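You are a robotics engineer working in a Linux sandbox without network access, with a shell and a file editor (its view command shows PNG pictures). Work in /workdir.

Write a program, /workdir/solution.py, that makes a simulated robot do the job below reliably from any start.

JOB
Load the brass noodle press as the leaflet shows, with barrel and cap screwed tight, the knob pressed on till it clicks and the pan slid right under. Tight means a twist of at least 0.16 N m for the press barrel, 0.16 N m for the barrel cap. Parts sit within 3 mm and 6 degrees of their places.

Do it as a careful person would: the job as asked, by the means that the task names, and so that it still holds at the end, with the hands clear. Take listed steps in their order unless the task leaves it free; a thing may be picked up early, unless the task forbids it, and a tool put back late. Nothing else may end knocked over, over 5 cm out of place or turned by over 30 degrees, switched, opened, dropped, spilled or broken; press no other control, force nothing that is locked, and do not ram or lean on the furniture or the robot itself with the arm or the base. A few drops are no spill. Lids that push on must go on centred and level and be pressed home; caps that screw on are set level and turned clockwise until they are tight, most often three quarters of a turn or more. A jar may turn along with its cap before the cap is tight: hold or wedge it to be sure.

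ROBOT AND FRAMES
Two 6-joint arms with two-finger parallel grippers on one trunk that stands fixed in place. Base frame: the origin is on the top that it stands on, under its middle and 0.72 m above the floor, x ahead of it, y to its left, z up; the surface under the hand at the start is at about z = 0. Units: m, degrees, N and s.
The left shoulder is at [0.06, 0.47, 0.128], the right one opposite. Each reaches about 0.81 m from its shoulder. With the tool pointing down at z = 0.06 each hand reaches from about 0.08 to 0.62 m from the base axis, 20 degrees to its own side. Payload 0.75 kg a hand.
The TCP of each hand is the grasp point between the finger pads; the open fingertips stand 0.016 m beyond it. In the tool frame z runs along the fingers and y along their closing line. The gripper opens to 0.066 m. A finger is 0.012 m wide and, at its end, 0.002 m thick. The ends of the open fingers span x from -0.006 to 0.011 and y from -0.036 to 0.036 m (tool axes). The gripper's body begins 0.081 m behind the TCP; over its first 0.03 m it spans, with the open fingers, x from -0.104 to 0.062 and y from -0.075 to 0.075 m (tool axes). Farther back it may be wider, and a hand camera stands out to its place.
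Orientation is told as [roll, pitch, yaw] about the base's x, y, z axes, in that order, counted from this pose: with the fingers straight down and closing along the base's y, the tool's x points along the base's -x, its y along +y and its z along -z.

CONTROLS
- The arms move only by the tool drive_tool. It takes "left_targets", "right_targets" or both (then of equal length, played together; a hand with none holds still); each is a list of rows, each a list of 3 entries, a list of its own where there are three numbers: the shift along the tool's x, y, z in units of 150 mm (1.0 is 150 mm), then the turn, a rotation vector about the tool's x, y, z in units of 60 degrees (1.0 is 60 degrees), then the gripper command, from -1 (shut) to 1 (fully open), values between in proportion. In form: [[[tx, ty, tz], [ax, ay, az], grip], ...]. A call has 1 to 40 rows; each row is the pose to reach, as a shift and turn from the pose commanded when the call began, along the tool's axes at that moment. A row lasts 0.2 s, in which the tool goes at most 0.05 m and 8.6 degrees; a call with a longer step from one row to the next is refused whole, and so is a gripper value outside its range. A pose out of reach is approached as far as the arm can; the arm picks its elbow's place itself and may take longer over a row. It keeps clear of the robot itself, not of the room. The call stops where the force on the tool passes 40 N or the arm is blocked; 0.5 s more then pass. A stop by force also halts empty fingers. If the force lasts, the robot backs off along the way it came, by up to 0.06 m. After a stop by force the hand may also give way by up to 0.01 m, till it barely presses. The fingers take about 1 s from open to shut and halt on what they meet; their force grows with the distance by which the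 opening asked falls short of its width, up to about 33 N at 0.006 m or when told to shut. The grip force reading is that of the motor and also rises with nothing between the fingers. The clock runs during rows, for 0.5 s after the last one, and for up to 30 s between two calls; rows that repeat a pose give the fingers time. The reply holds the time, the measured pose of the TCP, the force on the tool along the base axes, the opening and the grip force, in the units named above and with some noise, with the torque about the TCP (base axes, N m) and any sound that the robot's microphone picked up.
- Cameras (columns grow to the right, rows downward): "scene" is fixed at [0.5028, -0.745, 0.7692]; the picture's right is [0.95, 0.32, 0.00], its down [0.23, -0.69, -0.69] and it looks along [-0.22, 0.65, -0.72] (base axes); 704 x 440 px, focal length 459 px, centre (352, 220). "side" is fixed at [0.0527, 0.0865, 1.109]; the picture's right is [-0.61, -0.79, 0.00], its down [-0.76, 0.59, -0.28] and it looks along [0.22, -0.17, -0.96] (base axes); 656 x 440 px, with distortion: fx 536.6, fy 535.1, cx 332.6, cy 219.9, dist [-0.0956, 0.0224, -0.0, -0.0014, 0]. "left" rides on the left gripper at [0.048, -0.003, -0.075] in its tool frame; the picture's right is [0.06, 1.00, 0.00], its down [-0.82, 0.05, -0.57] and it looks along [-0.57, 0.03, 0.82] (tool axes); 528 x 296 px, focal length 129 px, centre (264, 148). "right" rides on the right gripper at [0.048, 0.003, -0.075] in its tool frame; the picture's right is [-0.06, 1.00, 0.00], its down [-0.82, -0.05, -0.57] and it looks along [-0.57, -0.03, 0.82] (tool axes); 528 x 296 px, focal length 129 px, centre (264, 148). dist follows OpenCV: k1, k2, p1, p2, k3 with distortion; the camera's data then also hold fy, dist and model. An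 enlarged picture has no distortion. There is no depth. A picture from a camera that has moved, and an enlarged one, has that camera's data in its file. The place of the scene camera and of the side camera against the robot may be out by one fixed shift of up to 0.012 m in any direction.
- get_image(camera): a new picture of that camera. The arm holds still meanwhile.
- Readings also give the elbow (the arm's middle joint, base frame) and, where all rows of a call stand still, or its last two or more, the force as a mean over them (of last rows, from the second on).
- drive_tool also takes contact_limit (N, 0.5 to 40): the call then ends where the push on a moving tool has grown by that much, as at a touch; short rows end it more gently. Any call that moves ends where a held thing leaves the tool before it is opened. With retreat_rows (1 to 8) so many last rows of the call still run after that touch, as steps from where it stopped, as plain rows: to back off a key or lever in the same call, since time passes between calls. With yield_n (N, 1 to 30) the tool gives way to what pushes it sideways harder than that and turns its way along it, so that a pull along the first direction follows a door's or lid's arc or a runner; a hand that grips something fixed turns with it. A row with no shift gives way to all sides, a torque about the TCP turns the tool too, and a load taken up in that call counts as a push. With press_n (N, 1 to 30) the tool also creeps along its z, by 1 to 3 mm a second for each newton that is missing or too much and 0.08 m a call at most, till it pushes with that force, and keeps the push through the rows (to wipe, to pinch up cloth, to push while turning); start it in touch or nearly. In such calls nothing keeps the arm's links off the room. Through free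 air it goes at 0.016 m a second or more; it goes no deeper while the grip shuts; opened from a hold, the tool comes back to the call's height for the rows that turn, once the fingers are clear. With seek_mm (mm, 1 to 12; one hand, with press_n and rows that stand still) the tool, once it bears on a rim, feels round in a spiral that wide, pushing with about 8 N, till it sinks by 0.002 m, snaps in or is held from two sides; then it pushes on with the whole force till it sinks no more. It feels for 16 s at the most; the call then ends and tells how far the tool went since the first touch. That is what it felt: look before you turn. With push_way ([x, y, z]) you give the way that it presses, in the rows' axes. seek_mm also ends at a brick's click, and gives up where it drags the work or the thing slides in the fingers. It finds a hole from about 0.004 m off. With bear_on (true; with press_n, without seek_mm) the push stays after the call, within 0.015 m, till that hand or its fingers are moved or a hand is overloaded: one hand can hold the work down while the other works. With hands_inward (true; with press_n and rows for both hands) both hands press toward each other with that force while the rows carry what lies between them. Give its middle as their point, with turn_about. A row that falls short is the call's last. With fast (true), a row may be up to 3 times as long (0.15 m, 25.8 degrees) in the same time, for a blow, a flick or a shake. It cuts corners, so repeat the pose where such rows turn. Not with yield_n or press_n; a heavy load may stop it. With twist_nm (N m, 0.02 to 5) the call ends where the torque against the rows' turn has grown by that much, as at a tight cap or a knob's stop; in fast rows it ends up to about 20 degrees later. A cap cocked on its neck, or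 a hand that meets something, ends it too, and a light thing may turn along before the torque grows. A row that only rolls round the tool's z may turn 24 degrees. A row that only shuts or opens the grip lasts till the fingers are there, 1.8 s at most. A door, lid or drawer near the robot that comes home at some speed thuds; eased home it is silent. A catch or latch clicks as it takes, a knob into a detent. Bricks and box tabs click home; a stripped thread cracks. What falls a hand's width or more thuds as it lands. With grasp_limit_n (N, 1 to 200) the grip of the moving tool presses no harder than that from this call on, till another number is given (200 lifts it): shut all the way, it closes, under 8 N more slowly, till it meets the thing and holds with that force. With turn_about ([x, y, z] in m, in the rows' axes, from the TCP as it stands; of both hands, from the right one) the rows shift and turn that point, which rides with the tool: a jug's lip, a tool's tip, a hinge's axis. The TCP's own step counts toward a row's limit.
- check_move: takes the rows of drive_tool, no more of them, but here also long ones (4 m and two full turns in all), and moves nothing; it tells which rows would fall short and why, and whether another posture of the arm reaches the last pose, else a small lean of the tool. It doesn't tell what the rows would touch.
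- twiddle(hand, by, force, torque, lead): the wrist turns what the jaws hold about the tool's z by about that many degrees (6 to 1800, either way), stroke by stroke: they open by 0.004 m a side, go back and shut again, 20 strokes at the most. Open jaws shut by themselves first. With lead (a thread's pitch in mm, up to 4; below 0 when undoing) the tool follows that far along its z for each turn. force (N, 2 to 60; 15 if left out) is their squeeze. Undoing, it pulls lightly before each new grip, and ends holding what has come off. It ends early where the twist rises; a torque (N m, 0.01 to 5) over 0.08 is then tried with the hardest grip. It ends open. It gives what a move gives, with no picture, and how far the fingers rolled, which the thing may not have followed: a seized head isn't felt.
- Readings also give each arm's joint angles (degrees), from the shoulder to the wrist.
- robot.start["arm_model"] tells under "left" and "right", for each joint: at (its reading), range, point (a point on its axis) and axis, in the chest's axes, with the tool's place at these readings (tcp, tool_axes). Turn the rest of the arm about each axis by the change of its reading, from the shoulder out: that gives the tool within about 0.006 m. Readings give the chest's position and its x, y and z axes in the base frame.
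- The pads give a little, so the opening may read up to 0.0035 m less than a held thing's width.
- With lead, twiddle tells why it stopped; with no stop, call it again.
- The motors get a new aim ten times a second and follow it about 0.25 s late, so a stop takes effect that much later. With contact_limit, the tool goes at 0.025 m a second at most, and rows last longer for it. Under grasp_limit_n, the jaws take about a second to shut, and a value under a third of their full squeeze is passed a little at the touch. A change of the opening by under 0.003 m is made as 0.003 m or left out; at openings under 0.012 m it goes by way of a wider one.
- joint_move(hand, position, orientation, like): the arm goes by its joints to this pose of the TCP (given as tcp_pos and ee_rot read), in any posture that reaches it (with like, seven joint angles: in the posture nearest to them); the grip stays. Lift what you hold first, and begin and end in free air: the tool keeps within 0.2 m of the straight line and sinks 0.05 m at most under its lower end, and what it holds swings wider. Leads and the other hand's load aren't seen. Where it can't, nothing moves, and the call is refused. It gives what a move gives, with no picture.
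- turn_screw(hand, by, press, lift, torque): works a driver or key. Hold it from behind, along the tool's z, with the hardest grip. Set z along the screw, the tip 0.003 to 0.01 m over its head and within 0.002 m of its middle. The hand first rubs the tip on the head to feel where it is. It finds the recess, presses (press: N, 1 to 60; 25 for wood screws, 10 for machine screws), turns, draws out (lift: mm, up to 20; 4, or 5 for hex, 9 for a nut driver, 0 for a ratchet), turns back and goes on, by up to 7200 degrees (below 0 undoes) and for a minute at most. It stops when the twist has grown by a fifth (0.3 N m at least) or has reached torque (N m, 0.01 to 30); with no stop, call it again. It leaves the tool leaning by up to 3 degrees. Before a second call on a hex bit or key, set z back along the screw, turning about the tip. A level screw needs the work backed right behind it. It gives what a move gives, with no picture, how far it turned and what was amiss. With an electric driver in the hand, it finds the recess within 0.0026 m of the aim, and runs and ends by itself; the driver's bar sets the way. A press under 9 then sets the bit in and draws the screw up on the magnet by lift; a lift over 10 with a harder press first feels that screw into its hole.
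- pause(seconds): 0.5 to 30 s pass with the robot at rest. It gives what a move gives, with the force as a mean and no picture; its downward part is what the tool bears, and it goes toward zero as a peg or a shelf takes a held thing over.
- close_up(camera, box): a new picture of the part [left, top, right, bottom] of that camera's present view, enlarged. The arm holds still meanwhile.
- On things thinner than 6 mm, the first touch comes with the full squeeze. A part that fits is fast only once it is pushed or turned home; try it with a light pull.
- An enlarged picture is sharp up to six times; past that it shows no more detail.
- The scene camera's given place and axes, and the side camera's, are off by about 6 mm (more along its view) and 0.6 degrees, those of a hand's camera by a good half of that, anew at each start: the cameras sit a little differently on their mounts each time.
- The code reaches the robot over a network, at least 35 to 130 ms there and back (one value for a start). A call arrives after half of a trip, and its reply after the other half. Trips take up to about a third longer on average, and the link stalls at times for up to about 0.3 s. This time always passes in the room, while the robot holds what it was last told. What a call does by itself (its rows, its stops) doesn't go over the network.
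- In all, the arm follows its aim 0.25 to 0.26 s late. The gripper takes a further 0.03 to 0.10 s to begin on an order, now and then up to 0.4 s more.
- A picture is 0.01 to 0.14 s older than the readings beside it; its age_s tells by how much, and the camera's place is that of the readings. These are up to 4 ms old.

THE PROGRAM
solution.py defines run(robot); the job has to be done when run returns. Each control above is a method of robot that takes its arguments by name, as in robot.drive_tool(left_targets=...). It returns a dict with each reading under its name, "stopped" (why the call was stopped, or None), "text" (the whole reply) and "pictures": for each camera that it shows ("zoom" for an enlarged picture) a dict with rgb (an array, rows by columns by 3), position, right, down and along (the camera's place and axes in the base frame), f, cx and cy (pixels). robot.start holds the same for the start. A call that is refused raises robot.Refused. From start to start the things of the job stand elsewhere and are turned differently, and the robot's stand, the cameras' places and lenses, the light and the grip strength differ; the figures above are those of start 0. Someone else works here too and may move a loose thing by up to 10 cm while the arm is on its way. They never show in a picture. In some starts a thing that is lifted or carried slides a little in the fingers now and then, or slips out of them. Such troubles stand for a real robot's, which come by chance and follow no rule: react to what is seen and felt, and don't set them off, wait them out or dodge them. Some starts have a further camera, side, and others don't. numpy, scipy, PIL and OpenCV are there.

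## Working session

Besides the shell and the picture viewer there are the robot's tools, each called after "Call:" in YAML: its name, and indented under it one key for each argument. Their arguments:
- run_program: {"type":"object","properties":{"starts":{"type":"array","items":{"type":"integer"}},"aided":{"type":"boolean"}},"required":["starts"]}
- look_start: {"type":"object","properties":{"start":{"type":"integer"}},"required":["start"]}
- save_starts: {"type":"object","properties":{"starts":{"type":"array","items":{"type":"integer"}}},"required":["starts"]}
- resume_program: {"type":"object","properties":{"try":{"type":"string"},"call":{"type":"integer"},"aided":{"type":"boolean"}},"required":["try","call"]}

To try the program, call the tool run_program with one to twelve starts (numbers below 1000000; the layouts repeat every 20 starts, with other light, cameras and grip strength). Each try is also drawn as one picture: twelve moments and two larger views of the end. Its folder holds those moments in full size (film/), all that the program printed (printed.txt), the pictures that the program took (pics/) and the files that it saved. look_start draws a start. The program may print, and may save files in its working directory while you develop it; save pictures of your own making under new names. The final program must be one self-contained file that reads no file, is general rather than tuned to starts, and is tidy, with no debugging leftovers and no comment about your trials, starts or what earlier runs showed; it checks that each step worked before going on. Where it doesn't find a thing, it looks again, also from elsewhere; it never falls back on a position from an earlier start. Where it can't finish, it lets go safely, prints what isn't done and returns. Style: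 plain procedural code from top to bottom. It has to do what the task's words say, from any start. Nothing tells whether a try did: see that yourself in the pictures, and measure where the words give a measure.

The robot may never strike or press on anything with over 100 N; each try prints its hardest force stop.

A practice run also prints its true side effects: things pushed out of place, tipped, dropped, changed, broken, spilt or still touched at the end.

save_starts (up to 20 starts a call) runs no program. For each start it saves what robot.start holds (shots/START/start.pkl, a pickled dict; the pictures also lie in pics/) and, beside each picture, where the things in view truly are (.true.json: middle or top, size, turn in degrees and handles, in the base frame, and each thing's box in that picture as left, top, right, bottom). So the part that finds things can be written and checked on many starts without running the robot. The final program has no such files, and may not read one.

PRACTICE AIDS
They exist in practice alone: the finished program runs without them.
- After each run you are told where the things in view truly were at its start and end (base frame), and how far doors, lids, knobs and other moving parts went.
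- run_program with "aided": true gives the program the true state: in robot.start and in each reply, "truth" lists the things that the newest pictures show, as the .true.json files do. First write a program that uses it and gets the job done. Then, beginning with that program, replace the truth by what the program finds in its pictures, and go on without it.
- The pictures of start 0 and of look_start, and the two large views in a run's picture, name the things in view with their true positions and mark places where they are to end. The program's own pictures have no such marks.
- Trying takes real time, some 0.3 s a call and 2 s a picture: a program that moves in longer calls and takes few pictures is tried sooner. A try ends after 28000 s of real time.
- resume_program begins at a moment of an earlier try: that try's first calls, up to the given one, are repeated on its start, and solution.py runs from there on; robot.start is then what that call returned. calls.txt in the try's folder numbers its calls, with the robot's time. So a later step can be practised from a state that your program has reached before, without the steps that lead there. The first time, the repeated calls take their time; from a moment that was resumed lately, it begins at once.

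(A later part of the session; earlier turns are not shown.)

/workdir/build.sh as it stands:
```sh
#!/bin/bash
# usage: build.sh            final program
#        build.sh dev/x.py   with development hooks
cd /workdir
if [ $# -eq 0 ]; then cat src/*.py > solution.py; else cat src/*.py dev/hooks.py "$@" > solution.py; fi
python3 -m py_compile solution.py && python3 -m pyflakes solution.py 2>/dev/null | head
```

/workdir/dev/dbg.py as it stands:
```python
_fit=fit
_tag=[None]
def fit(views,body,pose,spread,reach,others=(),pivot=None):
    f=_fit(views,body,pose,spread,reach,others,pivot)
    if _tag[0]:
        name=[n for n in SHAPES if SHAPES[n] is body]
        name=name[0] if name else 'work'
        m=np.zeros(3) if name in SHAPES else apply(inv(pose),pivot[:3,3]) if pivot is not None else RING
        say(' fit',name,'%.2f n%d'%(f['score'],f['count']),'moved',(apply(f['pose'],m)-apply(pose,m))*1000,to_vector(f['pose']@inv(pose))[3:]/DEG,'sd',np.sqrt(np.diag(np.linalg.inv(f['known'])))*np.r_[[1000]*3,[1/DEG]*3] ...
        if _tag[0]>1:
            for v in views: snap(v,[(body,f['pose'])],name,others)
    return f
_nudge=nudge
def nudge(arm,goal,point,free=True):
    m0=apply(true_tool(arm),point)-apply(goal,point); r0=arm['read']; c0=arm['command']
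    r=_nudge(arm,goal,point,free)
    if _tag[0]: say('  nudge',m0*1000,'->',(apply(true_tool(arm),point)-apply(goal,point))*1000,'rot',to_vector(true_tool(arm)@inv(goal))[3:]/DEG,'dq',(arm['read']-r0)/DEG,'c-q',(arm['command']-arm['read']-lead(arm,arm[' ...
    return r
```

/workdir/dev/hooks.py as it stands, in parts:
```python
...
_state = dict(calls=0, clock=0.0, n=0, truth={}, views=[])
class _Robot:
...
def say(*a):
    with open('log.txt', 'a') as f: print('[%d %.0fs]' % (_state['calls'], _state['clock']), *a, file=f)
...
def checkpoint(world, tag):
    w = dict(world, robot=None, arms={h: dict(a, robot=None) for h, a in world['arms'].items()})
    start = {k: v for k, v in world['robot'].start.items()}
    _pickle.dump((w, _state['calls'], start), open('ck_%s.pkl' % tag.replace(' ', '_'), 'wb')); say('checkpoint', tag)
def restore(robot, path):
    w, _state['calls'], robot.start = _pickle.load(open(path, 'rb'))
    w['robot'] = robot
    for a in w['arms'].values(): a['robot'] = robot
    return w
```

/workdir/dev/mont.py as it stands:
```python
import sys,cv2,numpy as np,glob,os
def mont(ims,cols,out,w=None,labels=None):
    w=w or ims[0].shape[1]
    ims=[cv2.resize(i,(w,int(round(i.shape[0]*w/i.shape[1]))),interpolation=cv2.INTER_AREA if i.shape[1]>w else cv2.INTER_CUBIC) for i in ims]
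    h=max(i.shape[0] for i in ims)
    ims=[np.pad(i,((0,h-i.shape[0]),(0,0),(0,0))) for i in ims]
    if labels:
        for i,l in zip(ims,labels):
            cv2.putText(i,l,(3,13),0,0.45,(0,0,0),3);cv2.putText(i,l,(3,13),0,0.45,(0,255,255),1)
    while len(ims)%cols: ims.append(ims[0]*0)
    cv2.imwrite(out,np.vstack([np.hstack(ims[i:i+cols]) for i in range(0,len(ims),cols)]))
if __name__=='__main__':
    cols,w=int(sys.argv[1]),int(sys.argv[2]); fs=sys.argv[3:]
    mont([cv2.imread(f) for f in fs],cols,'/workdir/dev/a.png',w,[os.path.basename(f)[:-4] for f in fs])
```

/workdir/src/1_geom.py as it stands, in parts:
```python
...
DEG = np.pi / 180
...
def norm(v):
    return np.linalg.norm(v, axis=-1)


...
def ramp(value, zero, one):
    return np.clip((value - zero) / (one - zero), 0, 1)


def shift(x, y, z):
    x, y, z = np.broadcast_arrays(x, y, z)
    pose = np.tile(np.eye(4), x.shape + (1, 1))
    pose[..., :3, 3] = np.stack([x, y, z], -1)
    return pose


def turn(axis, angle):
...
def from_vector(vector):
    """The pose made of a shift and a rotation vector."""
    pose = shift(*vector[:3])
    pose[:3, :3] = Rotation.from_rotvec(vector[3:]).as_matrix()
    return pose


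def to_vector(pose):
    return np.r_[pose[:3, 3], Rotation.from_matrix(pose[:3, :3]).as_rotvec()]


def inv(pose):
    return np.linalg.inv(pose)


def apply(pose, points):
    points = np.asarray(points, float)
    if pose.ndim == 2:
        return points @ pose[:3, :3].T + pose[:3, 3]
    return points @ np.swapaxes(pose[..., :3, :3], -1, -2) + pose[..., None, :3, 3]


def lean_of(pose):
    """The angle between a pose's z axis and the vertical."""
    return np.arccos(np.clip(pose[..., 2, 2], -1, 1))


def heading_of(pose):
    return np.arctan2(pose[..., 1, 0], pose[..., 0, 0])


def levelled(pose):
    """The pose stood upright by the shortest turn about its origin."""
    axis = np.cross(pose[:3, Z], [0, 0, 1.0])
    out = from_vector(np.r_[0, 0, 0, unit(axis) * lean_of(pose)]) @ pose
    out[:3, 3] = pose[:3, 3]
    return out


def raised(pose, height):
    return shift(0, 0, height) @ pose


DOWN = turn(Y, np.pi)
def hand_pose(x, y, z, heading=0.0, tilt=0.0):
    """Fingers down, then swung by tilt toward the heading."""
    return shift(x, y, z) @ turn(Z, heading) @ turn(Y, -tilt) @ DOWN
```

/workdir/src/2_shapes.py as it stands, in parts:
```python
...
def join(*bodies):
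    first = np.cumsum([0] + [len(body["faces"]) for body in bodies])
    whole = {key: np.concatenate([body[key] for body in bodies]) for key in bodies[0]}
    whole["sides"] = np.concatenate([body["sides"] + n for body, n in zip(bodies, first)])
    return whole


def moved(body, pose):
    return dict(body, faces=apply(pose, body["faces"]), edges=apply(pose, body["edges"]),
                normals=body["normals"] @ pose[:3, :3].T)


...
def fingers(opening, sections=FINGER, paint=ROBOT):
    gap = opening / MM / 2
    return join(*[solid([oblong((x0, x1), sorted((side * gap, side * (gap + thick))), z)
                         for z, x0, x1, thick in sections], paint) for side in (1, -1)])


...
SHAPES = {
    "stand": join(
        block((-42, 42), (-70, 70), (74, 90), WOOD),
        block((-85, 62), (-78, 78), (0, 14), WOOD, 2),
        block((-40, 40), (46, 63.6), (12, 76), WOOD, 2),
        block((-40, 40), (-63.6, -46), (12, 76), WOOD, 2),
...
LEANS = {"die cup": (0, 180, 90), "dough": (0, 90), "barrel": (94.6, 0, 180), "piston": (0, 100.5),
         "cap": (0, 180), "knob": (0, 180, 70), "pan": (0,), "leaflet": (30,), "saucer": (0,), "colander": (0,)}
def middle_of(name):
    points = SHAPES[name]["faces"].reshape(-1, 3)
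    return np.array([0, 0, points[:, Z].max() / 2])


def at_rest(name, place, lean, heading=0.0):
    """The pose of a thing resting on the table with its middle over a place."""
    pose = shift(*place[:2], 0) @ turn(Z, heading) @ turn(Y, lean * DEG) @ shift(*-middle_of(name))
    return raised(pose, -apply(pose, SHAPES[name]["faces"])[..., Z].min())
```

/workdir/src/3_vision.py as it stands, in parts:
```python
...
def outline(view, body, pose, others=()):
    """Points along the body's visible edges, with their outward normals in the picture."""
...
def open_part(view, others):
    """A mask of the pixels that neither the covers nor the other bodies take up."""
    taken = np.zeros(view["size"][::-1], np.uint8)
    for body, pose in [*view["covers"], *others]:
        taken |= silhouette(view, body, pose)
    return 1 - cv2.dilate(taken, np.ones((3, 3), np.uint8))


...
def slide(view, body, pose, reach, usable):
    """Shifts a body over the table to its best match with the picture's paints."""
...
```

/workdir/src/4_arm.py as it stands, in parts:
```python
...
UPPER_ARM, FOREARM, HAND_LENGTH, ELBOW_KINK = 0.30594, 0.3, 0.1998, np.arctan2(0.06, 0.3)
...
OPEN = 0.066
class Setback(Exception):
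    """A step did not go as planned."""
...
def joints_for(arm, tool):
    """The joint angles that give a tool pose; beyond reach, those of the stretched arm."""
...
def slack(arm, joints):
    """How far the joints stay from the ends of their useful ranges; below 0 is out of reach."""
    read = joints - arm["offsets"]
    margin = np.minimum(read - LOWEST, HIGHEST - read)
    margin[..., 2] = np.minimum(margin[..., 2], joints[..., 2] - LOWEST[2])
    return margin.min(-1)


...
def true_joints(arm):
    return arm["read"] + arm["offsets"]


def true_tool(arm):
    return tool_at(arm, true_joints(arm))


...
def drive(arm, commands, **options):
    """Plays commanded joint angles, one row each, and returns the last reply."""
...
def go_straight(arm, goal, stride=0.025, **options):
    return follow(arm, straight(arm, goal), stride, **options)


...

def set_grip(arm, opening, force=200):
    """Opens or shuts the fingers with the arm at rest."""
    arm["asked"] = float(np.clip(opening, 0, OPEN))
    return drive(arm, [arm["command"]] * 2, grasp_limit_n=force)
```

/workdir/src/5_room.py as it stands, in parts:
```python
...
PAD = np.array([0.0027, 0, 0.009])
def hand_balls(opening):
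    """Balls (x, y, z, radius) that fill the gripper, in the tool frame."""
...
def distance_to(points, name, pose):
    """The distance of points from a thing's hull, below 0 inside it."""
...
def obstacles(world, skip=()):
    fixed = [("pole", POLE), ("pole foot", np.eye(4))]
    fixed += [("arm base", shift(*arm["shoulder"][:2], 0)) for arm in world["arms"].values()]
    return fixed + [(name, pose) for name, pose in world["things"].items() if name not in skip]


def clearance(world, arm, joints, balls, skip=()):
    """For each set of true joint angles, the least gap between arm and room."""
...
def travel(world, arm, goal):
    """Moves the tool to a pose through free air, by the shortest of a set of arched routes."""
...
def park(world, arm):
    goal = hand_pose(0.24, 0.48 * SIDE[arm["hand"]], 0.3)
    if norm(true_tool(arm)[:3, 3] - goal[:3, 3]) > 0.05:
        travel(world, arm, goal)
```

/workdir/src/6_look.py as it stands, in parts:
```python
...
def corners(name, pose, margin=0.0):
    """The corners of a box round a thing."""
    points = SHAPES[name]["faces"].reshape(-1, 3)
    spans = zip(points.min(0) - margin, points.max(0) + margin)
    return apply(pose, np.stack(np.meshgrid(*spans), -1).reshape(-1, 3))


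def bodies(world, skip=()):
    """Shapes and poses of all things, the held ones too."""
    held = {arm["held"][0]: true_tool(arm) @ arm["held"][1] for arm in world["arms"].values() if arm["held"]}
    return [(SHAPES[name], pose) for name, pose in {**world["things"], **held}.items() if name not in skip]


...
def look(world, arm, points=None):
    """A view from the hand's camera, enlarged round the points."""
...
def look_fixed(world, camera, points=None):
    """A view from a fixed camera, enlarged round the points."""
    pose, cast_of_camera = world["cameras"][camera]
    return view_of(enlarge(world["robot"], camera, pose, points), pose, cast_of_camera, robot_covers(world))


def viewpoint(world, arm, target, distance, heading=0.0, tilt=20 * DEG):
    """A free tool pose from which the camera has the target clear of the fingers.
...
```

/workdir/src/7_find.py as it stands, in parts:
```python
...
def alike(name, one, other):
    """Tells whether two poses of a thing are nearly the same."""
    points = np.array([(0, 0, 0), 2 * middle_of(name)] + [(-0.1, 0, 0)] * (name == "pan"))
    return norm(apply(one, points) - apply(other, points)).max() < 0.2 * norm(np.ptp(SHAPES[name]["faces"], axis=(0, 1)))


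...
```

```bash
cd /workdir; cat runs/017_start2/log.txt | cut -c1-200
```

```text
[107 123s] wiggle
[108 123s] [ 0.24 -0.42 -0.57] [58.9, 42.2, 0.0, 37.2, 2.8, 99.4, 2.0] [-0.18  0.95  2.36 -0.16  2.19 -0.02]
[109 124s] [ 0.63 -0.89 -1.06] [58.9, 42.3, 0.0, 37.2, 2.7, 99.2, -0.4] [0.04 0.11 0.51 0.07 0.51 0.01]
[110 125s] [ 0.31 -0.73 -0.85] [58.9, 42.3, 0.0, 37.2, 2.7, 99.3, 2.2] [-0.09  0.39  1.47 -0.07  1.48  0.02]
[111 126s] [ 1.27 -0.39 -1.31] [58.9, 42.3, 0.0, 37.2, 2.8, 99.1, -0.2] [-0.58 -0.65 -0.94 -0.24 -0.65  0.02]
[112 126s] [ 0.72 -0.25 -0.8 ] [58.9, 42.3, 0.0, 37.1, 2.9, 99.3, 2.2] [0.24 0.49 1.15 0.04 1.08 0.  ]
[113 127s] [ 0.8  -0.78 -0.88] [58.9, 42.3, 0.0, 37.1, 2.7, 99.3, -0.3] [ 0.26 -0.24 -0.18  0.17 -0.01  0.02]
[114 128s] [ 0.43 -0.54 -0.87] [58.9, 42.3, 0.0, 37.2, 2.8, 99.3, 2.0] [ 0.11  0.75  1.44 -0.05  1.23  0.02]
[115 129s] [ 0.89 -0.74 -1.86] [58.9, 42.3, 0.0, 37.3, 2.7, 99.1, -0.5] [0.02 0.34 0.71 0.01 0.58 0.  ]
[116 130s] [ 0.73 -0.48 -1.46] [58.9, 42.4, 0.0, 37.1, 2.7, 99.2, 2.1] [ 0.1  -0.48 -1.02  0.02 -0.85 -0.02]
[117 130s] [-0.06 -0.37 -5.53] [58.9, 42.3, 0.0, 38.0, 2.9, 98.9, -0.3] [0.53 1.77 2.37 0.08 1.6  0.02]
[117 130s] wiggle2
[118 132s] [ 0.26 -0.41  2.99] [58.9, 42.3, 0.0, 37.4, 2.7, 99.3, -0.4] [-0.53  1.6   2.6  -0.21  2.   -0.02]
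[119 132s] [ 0.16 -0.02  5.15] [58.9, 42.3, 0.0, 37.0, 2.9, 99.5, -0.9] [-0.03  1.45  2.44 -0.1   1.93  0.01]
[120 134s] [-0.18 -0.46  0.94] [58.9, 42.3, 0.0, 37.8, 2.7, 99.0, -0.2] [-0.29  2.16  2.61 -0.13  1.63  0.  ]
[121 134s] [ 0.7  -0.16  3.37] [58.9, 42.3, 0.0, 37.3, 2.8, 99.2, -1.0] [ 0.06 -0.69 -0.93  0.02 -0.6  -0.  ]
[122 135s] [1.34 0.1  0.74] [58.9, 42.3, 0.0, 37.8, 2.9, 98.6, -0.3] [-0.15  0.56  0.32 -0.11 -0.06  0.02]
[123 136s] [ 0.27 -0.65  1.1 ] [58.9, 42.3, 0.0, 37.8, 2.7, 98.9, -1.0] [ 0.13  0.99  1.25 -0.05  0.8   0.  ]
[123 136s] x
[124 137s] [0.08 0.06 0.11] [58.9, 42.3, 0.0, 37.7, 2.7, 99.0, 2.2] [-0.15  0.08 -0.23 -0.11 -0.31 -0.01]
[125 138s] [-0.01  0.35 -4.28] [58.9, 42.4, 0.0, 38.4, 2.8, 98.5, -0.5] [-0.18 -0.89 -2.92 -0.02 -2.83  0.03]
[126 139s] [-0.14  0.38 -5.17] [58.9, 42.3, 0.0, 38.8, 2.8, 98.3, 1.9] [ 0.04  2.14  1.85 -0.02  0.72 -0.01]
[127 139s] [-0.59  0.57 -2.87] [58.9, 42.3, 0.0, 38.3, 2.8, 98.7, -0.4] [-0.21  1.94  1.99 -0.17  1.03  0.02]
[128 140s] [ 0.08  0.62 -2.69] [58.9, 42.3, 0.0, 38.2, 2.8, 98.6, 1.9] [ 0.24 -1.43 -2.55  0.15 -2.02 -0.03]
[129 141s] [ 0.07  0.62 -3.2 ] [58.9, 42.3, 0.0, 38.3, 2.8, 98.5, -0.7] [-0.18 -0.93 -2.6  -0.08 -2.42  0.01]
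[130 142s] [-1.45  0.64 -3.93] [58.9, 42.3, 0.0, 38.6, 2.8, 98.7, 2.1] [ 0.17  1.63  1.78 -0.02  0.96 -0.01]
[131 142s] [-0.55  0.48 -5.36] [58.9, 42.3, 0.0, 38.8, 2.8, 98.3, -0.4] [-0.07 -0.46 -2.67 -0.   -2.8   0.  ]
[132 143s] [-1.51  0.7  -7.61] [58.9, 42.2, 0.0, 39.4, 2.8, 98.1, 2.3] [-0.14  0.17 -1.21 -0.04 -1.51 -0.02]
[133 144s] [-1.6   0.65 -7.72] [58.9, 42.1, 0.0, 39.6, 2.8, 98.0, -0.6] [-0.61 -0.68 -2.78 -0.14 -2.77  0.02]
[134 145s] [-1.87  0.72 -7.51] [58.9, 42.1, 0.0, 39.6, 2.8, 98.1, 2.2] [ 0.09 -0.65 -2.68  0.16 -2.63 -0.  ]
[135 146s] [-1.68  0.59 -7.72] [58.9, 42.0, 0.0, 39.8, 2.8, 97.8, -0.5] [-0.24 -1.27 -3.62  0.04 -3.33 -0.02]
[136 146s] [-2.69  0.34 -7.68] [58.9, 42.0, 0.0, 39.9, 2.8, 98.0, 1.9] [-0.51 -1.13 -3.58 -0.09 -3.34 -0.  ]
[137 147s] [-2.68  0.33 -7.2 ] [58.9, 41.7, 0.0, 40.3, 2.8, 97.7, -0.3] [-0.36 -0.85 -2.88 -0.03 -2.73  0.02]
[137 147s] y
[138 148s] [-0.32  0.15  0.11] [58.9, 41.7, 0.0, 40.3, 2.8, 97.7, 2.1] [-0.65  0.15 -1.26 -0.19 -1.58 -0.02]
[139 149s] [-0.3  -0.07 -0.39] [58.9, 41.6, 0.0, 40.5, 2.8, 97.5, -0.2] [-0.02 -0.52 -2.66  0.05 -2.69  0.  ]
[140 149s] [-1.2   0.08  0.14] [58.9, 41.5, 0.0, 40.6, 2.8, 97.8, 2.4] [ 0.01  1.26  0.56 -0.   -0.23 -0.03]
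[141 150s] [-1.12  0.13  0.33] [58.9, 41.5, 0.0, 40.5, 2.8, 97.8, -0.4] [ 0.35  0.83 -0.05  0.08 -0.59  0.02]
[142 151s] [-0.62  0.08  0.23] [58.9, 41.5, 0.0, 40.6, 2.7, 97.6, 2.3] [-0.49  0.84 -0.08 -0.15 -0.69  0.01]
[143 152s] [-1.03  0.18  0.54] [58.9, 41.5, 0.0, 40.6, 2.7, 97.7, -0.5] [-0.18  1.11  0.64 -0.09  0.   -0.05]
[144 152s] [-1.2   0.88  0.75] [59.0, 41.5, 0.0, 40.6, 2.7, 97.8, 2.4] [ 0.19  1.81  0.99  0.04 -0.09 -0.02]
[145 153s] [-1.21  1.1   1.05] [59.0, 41.5, 0.0, 40.5, 2.7, 97.8, -0.4] [ 0.16  1.67  0.94  0.06 -0.03  0.05]
[146 154s] [-0.76  1.72  2.43] [59.1, 41.5, 0.0, 40.3, 2.7, 97.9, 2.5] [-0.47 -0.78 -2.23 -0.1  -2.01 -0.02]
[147 155s] [-0.95  2.06  2.83] [59.1, 41.4, 0.0, 40.3, 2.7, 97.9, -0.2] [ 0.11  1.49  1.74 -0.03  0.98  0.01]
[147 155s] down
[148 156s] [ 0.05 -0.08  0.3 ] [59.1, 41.4, 0.0, 40.2, 2.7, 98.0, 2.2] [-0.49  0.68  0.18 -0.18 -0.23 -0.03]
[149 156s] [ 1.08 -0.07 -1.64] [59.1, 41.4, 0.0, 40.6, 2.7, 97.4, -0.2] [-0.37 -0.13 -1.43 -0.09 -1.58  0.03]
[150 157s] [ 1.16 -0.02 -1.94] [59.1, 41.4, 0.0, 40.6, 2.7, 97.3, 2.4] [-0.27 -1.15 -3.1  -0.01 -2.78 -0.01]
[151 158s] [ 1.08 -0.07 -1.84] [59.1, 41.4, 0.0, 40.7, 2.7, 97.3, -0.1] [-0.14  0.01 -0.76 -0.05 -0.93  0.04]
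[152 159s] [ 1.25 -0.19 -3.93] [59.1, 41.4, 0.0, 41.1, 2.7, 96.9, 2.3] [-0.46 -1.22 -3.31 -0.06 -2.94 -0.01]
[153 160s] [ 0.54 -0.16 -4.01] [59.1, 41.4, 0.0, 41.1, 2.7, 97.1, -0.3] [-0.07  0.84  0.4  -0.05 -0.17  0.03]
[154 160s] [ 0.35 -0.04 -3.5 ] [59.1, 41.3, 0.0, 41.1, 2.7, 97.2, 2.4] [-0.42 -0.32 -0.87 -0.11 -0.77  0.02]
[155 161s] [ 1.46  0.04 -4.44] [59.1, 41.4, 0.0, 41.2, 2.7, 96.8, -0.4] [-0.52 -1.52 -3.4  -0.1  -2.86  0.03]
[156 162s] [ 1.23  0.02 -5.92] [59.1, 41.3, 0.0, 41.5, 2.7, 96.5, 2.3] [ 0.   -0.9  -2.64  0.07 -2.39  0.01]
[157 163s] [ 1.1   0.05 -5.72] [59.1, 41.3, 0.0, 41.6, 2.7, 96.6, -0.3] [-0.08  0.36 -0.76 -0.07 -1.14  0.03]
[158 163s] [ 1.1   0.05 -6.32] [59.1, 41.3, 0.0, 41.7, 2.7, 96.4, 2.3] [-0.39 -0.31 -1.99 -0.12 -2.04  0.01]
[159 164s] [ 0.56  0.19 -5.01] [59.1, 41.2, 0.0, 41.5, 2.7, 96.8, -0.3] [ 0.05  1.52  1.53 -0.06  0.71  0.02]
[160 165s] [ 1.46  0.25 -5.04] [59.1, 41.3, 0.0, 41.5, 2.7, 96.5, 2.5] [-0.23 -2.04 -3.54  0.05 -2.66 -0.  ]
[161 166s] [ 1.75  0.32 -6.25] [59.1, 41.3, 0.0, 41.7, 2.7, 96.3, -0.4] [-0.54 -0.57 -2.2  -0.17 -2.07  0.04]
[162 166s] [ 1.48  0.16 -9.52] [59.1, 41.3, 0.0, 42.4, 2.7, 95.8, 2.4] [ 0.02  0.32 -1.27  0.01 -1.65 -0.04]
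[163 167s] [-0.23  0.3  -8.76] [59.1, 41.2, 0.0, 42.3, 2.7, 96.3, -0.3] [0.37 1.46 1.48 0.09 0.67 0.04]
[164 168s] [ -0.41   0.41 -10.06] [59.2, 41.2, 0.0, 42.6, 2.7, 96.1, 2.4] [0.25 1.49 1.2  0.05 0.33 0.  ]
[165 169s] [  1.11   0.39 -10.21] [59.2, 41.2, 0.0, 42.6, 2.7, 95.7, -0.1] [-0.5  -1.44 -3.37 -0.1  -2.81  0.07]
[166 170s] [  1.02   0.34 -10.11] [59.2, 41.2, 0.0, 42.6, 2.7, 95.7, 2.4] [-0.13  0.98  0.31 -0.06 -0.31 -0.02]
[167 170s] [  1.1    0.39 -10.71] [59.2, 41.2, 0.0, 42.7, 2.7, 95.6, -0.4] [ 0.06 -1.2  -3.12  0.09 -2.7  -0.  ]
```

```bash
cd /workdir; python3 - <<'E'
p='src/4_arm.py'; s=open(p).read()
a=s.index('def nudge('); b=s.index('def set_grip(')
s=s[:a]+'''def steer(arm, move, point):
    """Shifts the command for a point of the tool. The wrist, which sticks least, makes the level part."""
    joints, tool = true_joints(arm), true_tool(arm)
    wrist = apply(tool, [0, 0, -HAND_LENGTH])
    lever = apply(tool, point) - wrist
    swing = np.array([-move[Y], move[X], 0]) / lever[Z]
    swung = shift(*wrist) @ from_vector(np.r_[0, 0, move[Z] - np.cross(swing, lever)[Z], swing]) @ shift(*-wrist) @ tool
    return drive(arm, [arm["command"] + joints_for(arm, swung) - joints])


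def creep(arm, goal, point, gate=0.0, step=0.002, give=0.006):
    """Lowers a point of the tool in short steps to where the goal has it. Returns the height left.

    The point is kept on the goal's vertical, the more strictly the nearer it comes to the
    gate's height over the goal. The descent ends where the tool falls behind by give.
    """
    target, behind, waits = apply(goal, point), 0.0, 0
    while True:
        off = apply(true_tool(arm), point) - target
        if off[Z] < 0.0007 or behind > give:
            return off[Z]
        astray = norm(off[:2]) > 0.0008 + 0.3 * abs(off[Z] - gate) and off[Z] > gate - 0.002 and waits < 4
        waits = waits + 1 if astray else 0
        down = 0.0 if astray else min(max(step, 0.3 * abs(off[Z] - gate)), 3 * step, max(off[Z], 0.0012))
        gain = 0.4 + 0.5 * ramp(norm(off[:2]), 0.0007, 0.002) if off[Z] > gate - 0.002 else 0.3
        if steer(arm, np.r_[-gain * off[:2], -down], point)["stopped"]:
            raise Setback(f"the {arm['hand']} hand ran into something")
        behind = max(behind + down - (off[Z] + target[Z] - apply(true_tool(arm), point)[Z]), -0.002)


'''+s[b:]
open(p,'w').write(s)
E
cat > src/8_handle.py <<'E'


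# ---------------------------------------------------------------- planning grips

# For each part: height of the pads on its axis, its width there, and the grip's force.
GRIPS = {"die cup": (0.016, 0.038, 200), "dough": (0.034, 0.03, 4), "barrel": (0.055, 0.0458, 200),
         "piston": (0.072, 0.0098, 200), "cap": (0.012, 0.0556, 200), "knob": (0.022, 0.042, 200),
         "pan": (0.028, 0.012, 200)}
TILTS, SPINS = np.arange(-90, 91, 7.5) * DEG, np.arange(0, 360, 15) * DEG


def grips(name):
    """Tool poses in a part's frame, by kind and spin. The spins of one kind hold a round part alike."""
    return hand_pose(0, 0, GRIPS[name][0], SPINS[None], TILTS[:, None]) @ shift(*-PAD)


def open_width(name):
    return min(GRIPS[name][1] + 0.03, OPEN)


def effort(world, arm, name, poses, kinds=slice(None)):
    """How awkward each grip is for taking a part through the poses; inf where it cannot."""
    tools = np.array([pose @ grips(name)[kinds] for pose in poses])
    joints = joints_for(arm, tools)
    room, tilt = slack(arm, joints).min(0), lean_of(tools[0] @ DOWN)
    good = (room > 1 * DEG) & (np.abs(np.diff(joints, axis=0)).max((0, -1)) < 60 * DEG) & (tilt < 80 * DEG)
    gaps = np.zeros(room.shape)
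    if good.any():
        gaps[good] = clearance(world, arm, joints[:, good].reshape(-1, 6), hand_balls(open_width(name)),
                               [name]).reshape(len(tools), -1).min(0)
    cost = (ramp(room, 15 * DEG, 0) ** 2 + 2 * ramp(joints[..., 2].min(0), 70 * DEG, 17 * DEG) ** 2
            + 2 * ramp(gaps, 0.025, 0) ** 2 + tilt ** 2 + 3 * abs(tools[0, ..., Z, Y])
            + 0.1 * abs(joints[0, ..., 3]) + 0.1 * abs(joints[0, ..., 5]))
    return np.where(good & (gaps > 0.002), cost, np.inf)


def lifting(pose):
    return [pose, raised(pose, 0.05)]


def efforts(world, name, poses):
    """The least effort for each arm and kind of grip."""
    return np.array([effort(world, arm, name, poses).min(1) for arm in world["arms"].values()])


def free_spots(world, name):
    """Places on the table with room for a part and a hand, the roomiest first."""
    spots = np.stack(np.meshgrid(np.arange(0.1, 0.46, 0.02), np.arange(-0.4, 0.41, 0.02), [0.0]), -1).reshape(-1, 3)
    gaps = np.min([distance_to(spots, *thing) for thing in obstacles(world, [name])], 0)
    chosen = []
    for k in np.argsort(0.15 * abs(spots[:, Y]) + 0.1 * abs(spots[:, X] - 0.22) - np.minimum(gaps, 0.11)):
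        if gaps[k] > 0.03 + middle_of(name)[Z] and all(norm(spots[k] - spot) > 0.09 for spot in chosen):
            chosen.append(spots[k])
    return chosen[:7]


def plan(world, name, poses):
    """Chooses arm and kind of grip to take a part through the poses.

    Where no single grip does that well, it also gives a place to put the part down on the way.
    """
    pose = world["things"][name]
    first, last = efforts(world, name, lifting(pose)), efforts(world, name, poses)
    costs, rest = first + last, None
    least = costs.min()
    for lean in (0, *[lean for lean in LEANS[name] if abs(lean - 90) < 30 and lean_of(pose) > 45 * DEG]):
        for spot in free_spots(world, name)[:4 if lean else None] if least > first.min() + last.min() + 3 else ():
            for heading in range(0, 360, 45 if lean else 360):
                place = at_rest(name, spot, lean, heading * DEG)
                between = efforts(world, name, lifting(place))
                total = (first + between).min() + (between + last).min() + 1
                if total < least:
                    least, costs, rest = total, first + between, place
    if not np.isfinite(least):
        raise Setback(f"no hand can take the {name} from where it is")
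    which, kind = np.unravel_index(np.argmin(costs), costs.shape)
    return list(world["arms"].values())[which], kind, rest


def best_grip(world, arm, name, poses, kind):
    costs = effort(world, arm, name, poses, [kind])[0]
    if not np.isfinite(costs.min()):
        raise Setback(f"the {arm['hand']} hand has no grip on the {name}")
    return grips(name)[kind, np.argmin(costs)]


# ---------------------------------------------------------------- taking and leaving

def refit(world, arm, name, reach):
    """Looks at a part and corrects its pose, which may be off by reach."""
    body, pose, others = SHAPES[name], world["things"][name], bodies(world, [name])
    view = look(world, arm, corners(name, pose, 1.5 * reach))
    if reach > 0.005:
        pose = slide(view, body, pose, reach, open_part(view, bodies(world, [name, "saucer"])))[0]
    found = fit([view], body, pose, [reach, reach, 0.4 * reach, 0.008, 0.008, 0.15], 0.5 * reach, others)
    if found["score"] < 0.4:
        raise Setback(f"the {name} is not where it was")
    world["things"][name] = found["pose"]


def see_load(world, arm):
    """Measures how the held part sits in the fingers."""
    name, pose = arm["held"]
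    view = look(world, arm, corners(name, true_tool(arm) @ pose, 0.008))
    found = fit([view], SHAPES[name], view["tool"] @ pose, [0.003, 0.001, 0.003, 0.015, 0.06, 0.03], 0.004,
                pivot=view["tool"] @ shift(*PAD))
    if found["score"] > 0.4:
        arm["held"] = name, inv(view["tool"]) @ found["pose"]
    return found["score"] > 0.4


def reach_round(world, arm, name, grip):
    """Brings the open fingers down on both sides of a part, looking at it on the way."""
    things = world["things"]
    tool = things[name] @ grip
    above = corners(name, things[name])[:, Z].max() - apply(tool, PAD)[Z] + 0.02
    arm["asked"] = open_width(name)
    travel(world, arm, raised(tool, above + 0.015))
    for height, reach in [(above, 0.005), (0.008, 0.004)]:
        refit(world, arm, name, reach)
        creep(arm, raised(things[name] @ grip, height), PAD, step=0.004)
    refit(world, arm, name, 0.003)
    if creep(arm, things[name] @ grip, PAD) > 0.003:
        raise Setback(f"the fingers do not get round the {name}")


def take(world, arm, name, kind):
    """Grips a part on the table and lifts it."""
    things = world["things"]
    tool = things[name] @ best_grip(world, arm, name, lifting(things[name]), kind)
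    bearing = np.arctan2(*(tool[:3, 3] - arm["shoulder"])[[Y, X]])
    heading = (heading_of(tool @ DOWN) - bearing + np.pi) % (2 * np.pi) - np.pi
    arm["asked"] = OPEN
    travel(world, arm, viewpoint(world, arm, apply(things[name], middle_of(name)), 0.22, heading, lean_of(tool @ DOWN)))
    refit(world, arm, name, 0.02)
    grip = best_grip(world, arm, name, lifting(things[name]), kind)
    reach_round(world, arm, name, grip)
    pose = inv(true_tool(arm)) @ things[name]
    set_grip(arm, 0, GRIPS[name][2])
    if abs(arm["opening"] + 0.0015 - GRIPS[name][1]) > 0.004:
        raise Setback(f"the fingers missed the {name}")
    arm["held"] = name, shift(0, -apply(pose @ grip, PAD)[Y], 0) @ pose
    del things[name]
    go_straight(arm, raised(true_tool(arm), 0.04), 0.01)
    see_load(world, arm)


def let_go(world, arm):
    """Opens the fingers and lifts them off the part."""
    name, pose = arm["held"]
    world["things"][name], arm["held"] = true_tool(arm) @ pose, None
    set_grip(arm, open_width(name))
    go_straight(arm, raised(true_tool(arm), 0.035), 0.01)


# ---------------------------------------------------------------- fitting parts together

def press_so_far(world):
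    """The stand and the parts fitted to it, as one body in the stand's frame."""
    things = world["things"]
    return join(SHAPES["stand"], *[moved(SHAPES[name], inv(things["stand"]) @ things[name]) for name in world["fitted"]])


def views_of_work(world, arm, points):
    """Views of points at the press, each camera set right by the press's outline. The hand's comes first."""
    stand, press = world["things"]["stand"], press_so_far(world)
    others = bodies(world, ["stand", *world["fitted"]])
    views = []
    for camera in [None, *world["cameras"]]:
        view = look(world, arm, points) if camera is None else look_fixed(world, camera, points)
        found = fit([view], press, stand, [0.002] * 3 + [0.006] * 3, 0.003, others, shift(*np.mean(points, 0)))
        view["error"] = stand @ inv(found["pose"]) if found["score"] > 0.35 else np.eye(4)
        view["pose"] = view["error"] @ view["pose"]
        view["covers"] = [(body, view["error"] @ pose) for body, pose in view["covers"]]
        if camera is None or found["score"] > 0.35:
            views.append(view)
    return views


def aim(world, arm, seat):
    """Looks at the held part and the press together; returns the tool pose that would seat the part."""
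    name, pose = arm["held"]
    points = np.concatenate([corners(name, true_tool(arm) @ pose, 0.01), corners(name, seat, 0.025)])
    views = views_of_work(world, arm, points)
    tool = views[0]["error"] @ true_tool(arm)
    found = fit(views, SHAPES[name], tool @ pose, [0.002, 0.001, 0.002, 0.01, 0.03, 0.02], 0.003,
                bodies(world, [name]), tool @ shift(*PAD))
    if found["score"] < 0.35:
        raise Setback(f"the {name} does not show in the fingers")
    arm["held"] = name, inv(tool) @ found["pose"]
    spin = heading_of(levelled(inv(seat) @ found["pose"]))
    return inv(views[0]["error"]) @ seat @ turn(Z, spin) @ inv(arm["held"][1])
E
python3 - <<'E'
p='/workdir/dev/dbg.py'; s=open(p).read()
s=s[:s.index('_nudge=')]+'''_steer=steer
def steer(arm,move,point):
    r=_steer(arm,move,point)
    if _tag[0] and _goal[0] is not None:
        g=_goal[0]; say('   steer',np.array(move)*1000,'->',(apply(true_tool(arm),point)-apply(g,point))*1000,'rot',to_vector(true_tool(arm)@inv(g))[3:]/DEG,'Fz %.0f'%r[arm['hand']+'_ft_force'][2])
    return r
_creep=creep; _goal=[None]
def creep(arm,goal,point,*a,**k):
    _goal[0]=goal if _verbose[0] else None; n=_state['calls']; m0=(apply(true_tool(arm),point)-apply(goal,point))*1000
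    r=_creep(arm,goal,point,*a,**k)
    say('  creep',m0,'->',(apply(true_tool(arm),point)-apply(goal,point))*1000,'rot',to_vector(true_tool(arm)@inv(goal))[3:]/DEG,'in',_state['calls']-n,'elbow %.0f'%(true_joints(arm)[2]/DEG))
    return r
_verbose=[0]
_plan=plan
def plan(world,name,poses):
    t=_time.process_time(); arm,kind,rest=_plan(world,name,poses)
    say('PLAN',name,arm['hand'],kind,TILTS[kind%len(TILTS)]/DEG,None if rest is None else (rest[:3,3],lean_of(rest)/DEG),'%.1fs'%(_time.process_time()-t))
    return arm,kind,rest
'''
open(p,'w').write(s)
E
cat > dev/exp5.py <<'E'
def run(robot):
    robot=_Robot(robot); world=restore(robot,'/workdir/runs/014_start2/ck_die.pkl'); _tag[0]=1
    S=world['things']['stand']; world['things']['die cup']=S@shift(0,0,.09); world['fitted']=['die cup']
    for name,zs,gate,top in (('dough',.092,.107,.107),('barrel',.09,.097,.137)):
        seat=S@shift(0,0,zs); way=[raised(seat,.005),raised(seat,top-zs+.025)]
        arm,kind,rest=plan(world,name,way)
        for a in world['arms'].values():
            if a is not arm: park(world,a)
        take(world,arm,name,kind); say('held',apply(arm['held'][1],[0,0,GRIPS[name][0]])*1000,arm['opening'])
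        grip=best_grip(world,arm,name,way,kind)
        travel(world,arm,way[1]@grip)
        _verbose[0]=1
        goal=aim(world,arm,seat); foot=arm['held'][1][:3,3]
        go_straight(arm,raised(goal,top-zs+.012),.008)
        creep(arm,raised(goal,gate-zs+.007),foot,step=.003)
        _tag[0]=2
        goal=aim(world,arm,seat); foot=arm['held'][1][:3,3]
        _tag[0]=1
        creep(arm,raised(goal,.002 if name=='dough' else -.003),foot,gate-zs)
        _verbose[0]=0
        checkpoint(world,name+'_held')
        let_go(world,arm); say(name,(inv(S)@world['things'][name])[:3,3]*1000,lean_of(world['things'][name])/DEG)
        world['things'][name]=seat; world['fitted'].append(name)
        checkpoint(world,name)
    for c in world['cameras']: look_fixed(world,c,corners('barrel',seat,.02))
E
./build.sh dev/dbg.py dev/exp5.py
```

```text
(no output)
```

Call:
resume_program:
  try: "014_start2"
  call: 107

```text
start 2: the program ran to its end; ended at 216 s after 98 calls; force stops 0; side effects: none; picture: runs/018_start2/film.png
truly, at the start (base frame, m): die cup middle [0.16, 0.015, 0.009], turned -82.0 degrees; pandan dough middle [0.336, 0.281, 0.023], turned 105.0 degrees; piston middle [0.132, -0.195, 0.044], turned 1.0 degrees; catch pan middle [0.414, -0.344, 0.02], turned 8.0 degrees; press barrel middle [0.321, 0.177, 0.026], turned 78.0 degrees; barrel cap middle [0.217, -0.149, 0.009], turned -159.0 degrees; push knob middle [0.334, -0.193, 0.016], turned 24.0 degrees; leaflet middle [0.565, 0.0, 0.133], turned -91.0 degrees; flat dough saucer middle [0.24, 0.3, 0.003], turned -90.0 degrees
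truly, at the end (base frame, m): die cup middle [0.33, 0.001, 0.099], turned -104.0 degrees; pandan dough middle [0.33, 0.002, 0.116], turned 75.0 degrees; piston middle [0.132, -0.195, 0.044], turned 1.0 degrees; catch pan middle [0.414, -0.344, 0.02], turned 8.0 degrees; press barrel middle [0.33, 0.0, 0.136], turned 142.0 degrees; barrel cap middle [0.217, -0.149, 0.009], turned -159.0 degrees; push knob middle [0.334, -0.193, 0.016], turned 24.0 degrees; leaflet middle [0.565, 0.0, 0.133], turned -91.0 degrees; flat dough saucer middle [0.24, 0.3, 0.003], turned -90.0 degrees
```

```bash
cd /workdir; d=$(ls -d runs/* | tail -1); cut -c1-170 $d/log.txt; tail $d/printed.txt
```

```text
[107 123s] PLAN dough left 14 14.999999999999998 None 0.9s
[110 130s]  fit dough 0.91 n103 moved [ 0.6  -0.19 -1.6 ] [0.11 0.07 1.72] sd [0.43 0.3  1.05 0.33 0.35 6.19]
[112 131s]  fit dough 0.86 n203 moved [-0.25  0.77  0.77] [ 0.12  0.25 -0.39] sd [0.14 0.1  0.27 0.2  0.21 3.42]
[116 134s]   creep [-2.    0.05 14.16] -> [ 0.8  -0.37  0.48] rot [ 0.27 -0.48  0.19] in 4 elbow 127
[117 134s]  fit dough 0.84 n206 moved [ 0.1  -0.54 -0.02] [ 0.05  0.16 -0.28] sd [0.13 0.09 0.22 0.19 0.2  3.43]
[122 138s]   creep [ 0.61  0.2  23.34] -> [-0.29 -0.3  -0.76] rot [ 0.32 -0.46  0.56] in 5 elbow 129
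[123 138s]  fit dough 0.86 n226 moved [-0.23  0.2   0.68] [-0.06 -0.12  1.18] sd [0.12 0.08 0.16 0.19 0.18 3.6 ]
[127 141s]   creep [ 0.01 -0.54  6.56] -> [ 0.29 -0.34 -0.94] rot [ 0.37 -0.21 -0.65] in 4 elbow 130
[130 147s]  fit dough 0.29 n144 moved [ 2.08 -1.49 -1.27] [0.67 0.73 0.02] sd [0.29 0.21 0.34 0.43 0.37 1.54]
[130 147s] held [2.87 0.   7.98] 0.0254
[132 150s]  fit work 0.88 n145 moved [ 0.72 -0.02  0.03] [-0.05  0.19 -0.09] sd [0.18 0.2  0.3  0.2  0.14 0.15]
[133 150s]  fit work 0.83 n218 moved [-0.46  0.49  0.66] [-0.01  0.11 -0.05] sd [0.59 0.4  0.55 0.08 0.09 0.11]
[134 150s]  fit work 0.83 n103 moved [ 0.11  0.01 -0.35] [-0.   -0.05  0.01] sd [0.37 0.19 1.13 0.1  0.2  0.09]
[134 150s]  fit dough 0.51 n226 moved [ 0.01 -2.74  1.13] [-0.94  0.27  0.46] sd [0.35 0.28 0.37 0.28 0.42 1.06]
[136 152s]    steer [-2.21 -0.65 -0.  ] -> [1.33 0.41 4.45] rot [-0.16  0.21 -0.03] Fz 1
[137 153s]    steer [-0.89 -0.27 -3.  ] -> [ 0.62 -0.01  2.25] rot [-0.2   0.51 -0.  ] Fz 2
[138 154s]    steer [-0.25  0.   -2.25] -> [ 0.19  0.66 -0.46] rot [-0.11  0.56 -0.  ] Fz 2
[138 154s]   creep [2.45 0.73 4.96] -> [ 0.19  0.66 -0.46] rot [-0.11  0.56 -0.  ] in 3 elbow 64
[139 154s]  fit work 0.87 n158 moved [0.81 0.32 0.07] [-0.08  0.17 -0.07] sd [0.14 0.13 0.25 0.13 0.12 0.13]
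[140 154s]  fit work 0.82 n207 moved [-0.5   0.5   0.65] [-0.01  0.12 -0.04] sd [0.56 0.39 0.52 0.07 0.09 0.1 ]
[141 154s]  fit work 0.85 n100 moved [ 0.14  0.   -0.36] [ 0.   -0.03  0.01] sd [0.36 0.17 1.14 0.1  0.21 0.09]
[141 154s]  fit dough 0.52 n234 moved [ 0.82  0.1  -0.9 ] [0.49 0.56 0.28] sd [0.32 0.23 0.32 0.26 0.36 1.05]
[142 156s]    steer [-0.44 -0.22 -2.  ] -> [ 0.94  0.7  15.58] rot [ 0.49  1.18 -0.  ] Fz 3
[143 156s]    steer [-0.55 -0.4  -0.  ] -> [ 0.84  0.7  15.08] rot [ 0.49  1.18 -0.  ] Fz 1
[144 157s]    steer [-0.46 -0.38 -0.  ] -> [-1.12 -1.03 12.88] rot [ 0.15  1.66 -0.04] Fz 2
[145 158s]    steer [ 0.34  0.31 -2.  ] -> [-0.82  0.3  10.78] rot [ 0.32  1.53 -0.1 ] Fz 2
[146 159s]    steer [ 0.25 -0.09 -2.  ] -> [-0.59 -0.07 10.28] rot [ 0.23  1.48 -0.1 ] Fz 2
[147 160s]    steer [ 0.18  0.02 -2.  ] -> [-0.6  -0.27  8.98] rot [ 0.23  1.48 -0.1 ] Fz 3
[148 160s]    steer [ 0.18  0.08 -2.  ] -> [-0.47 -0.53  7.89] rot [ 0.14  1.44 -0.1 ] Fz 2
[149 161s]    steer [ 0.14  0.16 -2.13] -> [-0.24 -1.    6.4 ] rot [ 0.05  1.39 -0.1 ] Fz 2
[150 162s]    steer [ 0.07  0.3  -2.58] -> [-0.47 -0.43  3.09] rot [ 0.14  1.44 -0.1 ] Fz 4
[151 163s]    steer [ 0.14  0.13 -3.09] -> [-0.45 -0.49  0.6 ] rot [ 0.05  1.39 -0.1 ] Fz 2
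[151 163s]   creep [ 0.87  0.43 18.58] -> [-0.45 -0.49  0.6 ] rot [ 0.05  1.39 -0.1 ] in 10 elbow 67
[151 163s] checkpoint dough_held
[153 166s] dough [ 0.26 -0.21 94.68] 1.5676751897405137
[153 166s] checkpoint dough
[153 166s] PLAN barrel left 19 52.5 None 0.4s
[155 171s]  fit barrel 0.86 n115 moved [-1.47 -0.62  2.16] [-0.58  0.12 -0.12] sd [0.18 0.38 0.52 0.28 0.45 0.34]
[157 175s]  fit barrel 0.85 n129 moved [-0.07  2.14 -0.9 ] [-0.15  0.04  0.22] sd [0.1  0.15 0.3  0.38 0.45 0.22]
[159 177s]   creep [-0.55  0.4  15.8 ] -> [ 0.45 -0.17 13.44] rot [ 0.05 -0.91 -0.12] in 2 elbow 122
[160 177s]  fit barrel 0.84 n129 moved [ 0.09 -0.32 -0.14] [-0.18  0.03 -0.1 ] sd [0.1  0.14 0.28 0.37 0.45 0.22]
[168 183s]   creep [ 0.27  0.19 58.99] -> [ 0.03  0.56 -0.8 ] rot [ 0.21 -0.68 -0.05] in 8 elbow 125
[169 183s]  fit barrel 0.83 n126 moved [-0.21  0.37 -0.18] [-0.18  0.06  0.12] sd [0.1  0.14 0.16 0.36 0.45 0.22]
[174 187s]   creep [0.35 0.19 7.56] -> [-0.    0.7  -1.02] rot [ 0.59 -0.48  0.04] in 5 elbow 125
[177 191s]  fit barrel 0.87 n116 moved [1.2 1.  0.6] [-0.43  0.38  0.28] sd [0.2  0.18 0.35 0.59 0.96 0.3 ]
[177 191s] held [ 3.11 -0.66  7.82] 0.0453
[179 197s]  fit work 0.75 n57 moved [-0.23  1.34  0.98] [-0.22  0.15  0.01] sd [0.95 0.53 0.92 0.26 0.28 0.31]
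[180 197s]  fit work 0.76 n189 moved [-0.21  0.51  0.23] [-0.08  0.05 -0.06] sd [0.75 0.52 0.69 0.11 0.13 0.15]
[181 197s]  fit work 0.86 n71 moved [ 0.2  -0.01  0.  ] [ 0.08  0.11 -0.02] sd [0.6  0.24 1.7  0.11 0.22 0.14]
[181 197s]  fit barrel 0.69 n190 moved [ 2.65 -1.52 -1.72] [-1.71 -3.24 -0.02] sd [0.19 0.11 0.14 0.18 0.26 0.68]
[183 199s]    steer [ 0.03 -0.83 -9.  ] -> [ 0.56 -0.95 37.78] rot [-0.01  0.44  0.54] Fz 0
[184 200s]    steer [-0.31  0.53 -9.  ] -> [-0.26 -0.84 29.32] rot [-0.27  0.54  0.32] Fz -1
[185 200s]    steer [ 0.12  0.4  -8.8 ] -> [-0.92 -0.53 20.04] rot [-0.26  0.69  0.33] Fz 0
[186 201s]    steer [ 0.5   0.28 -6.01] -> [ 2.    0.18 13.83] rot [-0.15  0.06  0.64] Fz -0
[187 202s]    steer [-1.8  -0.17 -4.15] -> [ 0.25 -1.1  10.43] rot [-0.14  0.42  0.22] Fz 1
[188 203s]    steer [-0.14  0.62 -3.13] -> [-0.74  0.46  4.76] rot [0.08 0.77 0.41] Fz -3
[189 204s]    steer [ 0.34 -0.21 -3.  ] -> [-0.31  0.92  2.63] rot [0.14 0.74 0.69] Fz 1
[190 204s]    steer [ 0.16 -0.47 -2.63] -> [-0.24  1.03  0.71] rot [0.14 0.75 0.68] Fz 0
[191 205s]    steer [ 0.13 -0.55 -0.  ] -> [-0.93 -0.59  0.23] rot [-0.24  0.77  0.3 ] Fz -1
[191 205s]   creep [-0.04  1.31 42.71] -> [-0.93 -0.59  0.23] rot [-0.24  0.77  0.3 ] in 9 elbow 95
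[192 205s]  fit work 0.77 n78 moved [-0.24  0.64  0.38] [-0.08  0.01  0.09] sd [0.33 0.37 0.28 0.24 0.26 0.24]
[193 205s]  fit work 0.78 n121 moved [-0.31  0.24  0.35] [ 0.02  0.08 -0.05] sd [0.7  0.48 0.65 0.1  0.12 0.14]
[194 205s]  fit work 0.84 n75 moved [ 0.3  -0.18 -0.18] [ 0.13  0.04 -0.05] sd [0.57 0.21 1.72 0.12 0.21 0.13]
[194 205s]  fit barrel 0.70 n146 moved [ 0.81  0.18 -0.88] [-0.11 -0.5  -0.06] sd [0.23 0.12 0.16 0.19 0.32 0.69]
[195 207s]    steer [ 0.12 -0.03 -2.98] -> [-0.02 -0.65 14.12] rot [-0.6   0.37  0.02] Fz 0
[196 208s]    steer [ 0.01  0.26 -2.13] -> [-0.18 -0.5  12.39] rot [-0.66  0.42  0.14] Fz 0
[197 208s]    steer [ 0.07  0.2  -2.  ] -> [-0.55 -0.29  9.96] rot [-0.38  0.36 -0.16] Fz 2
[198 209s]    steer [ 0.22  0.12 -2.  ] -> [-0.11 -0.42  9.94] rot [-0.59 -0.07  0.01] Fz 2
[199 210s]    steer [ 0.04  0.17 -2.  ] -> [ 0.22 -0.53  9.83] rot [-0.59 -0.3  -0.04] Fz 6
[200 211s]    steer [-0.09  0.21 -2.  ] -> [ 0.69 -0.58  9.72] rot [-0.54 -0.57 -0.22] Fz 8
[201 212s]    steer [-0.33  0.28 -2.  ] -> [ 0.79 -0.68  9.73] rot [-0.54 -0.57 -0.32] Fz 9
[201 212s]   creep [-0.31  0.07 16.94] -> [ 0.79 -0.68  9.73] rot [-0.54 -0.57 -0.32] in 7 elbow 96
[201 212s] checkpoint barrel_held
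[203 216s] barrel [ 0.54 -0.1  97.11] 0.8393335461382726
[203 216s] checkpoint barrel
```

```bash
cd /workdir/runs/018_start2; python3 ../../dev/mont.py 3 640 $(ls ov_*.jpg | sed -n '4,5p;7,11p') $(ls pics/*.png | tail -2)
```

```text
(no output)
```

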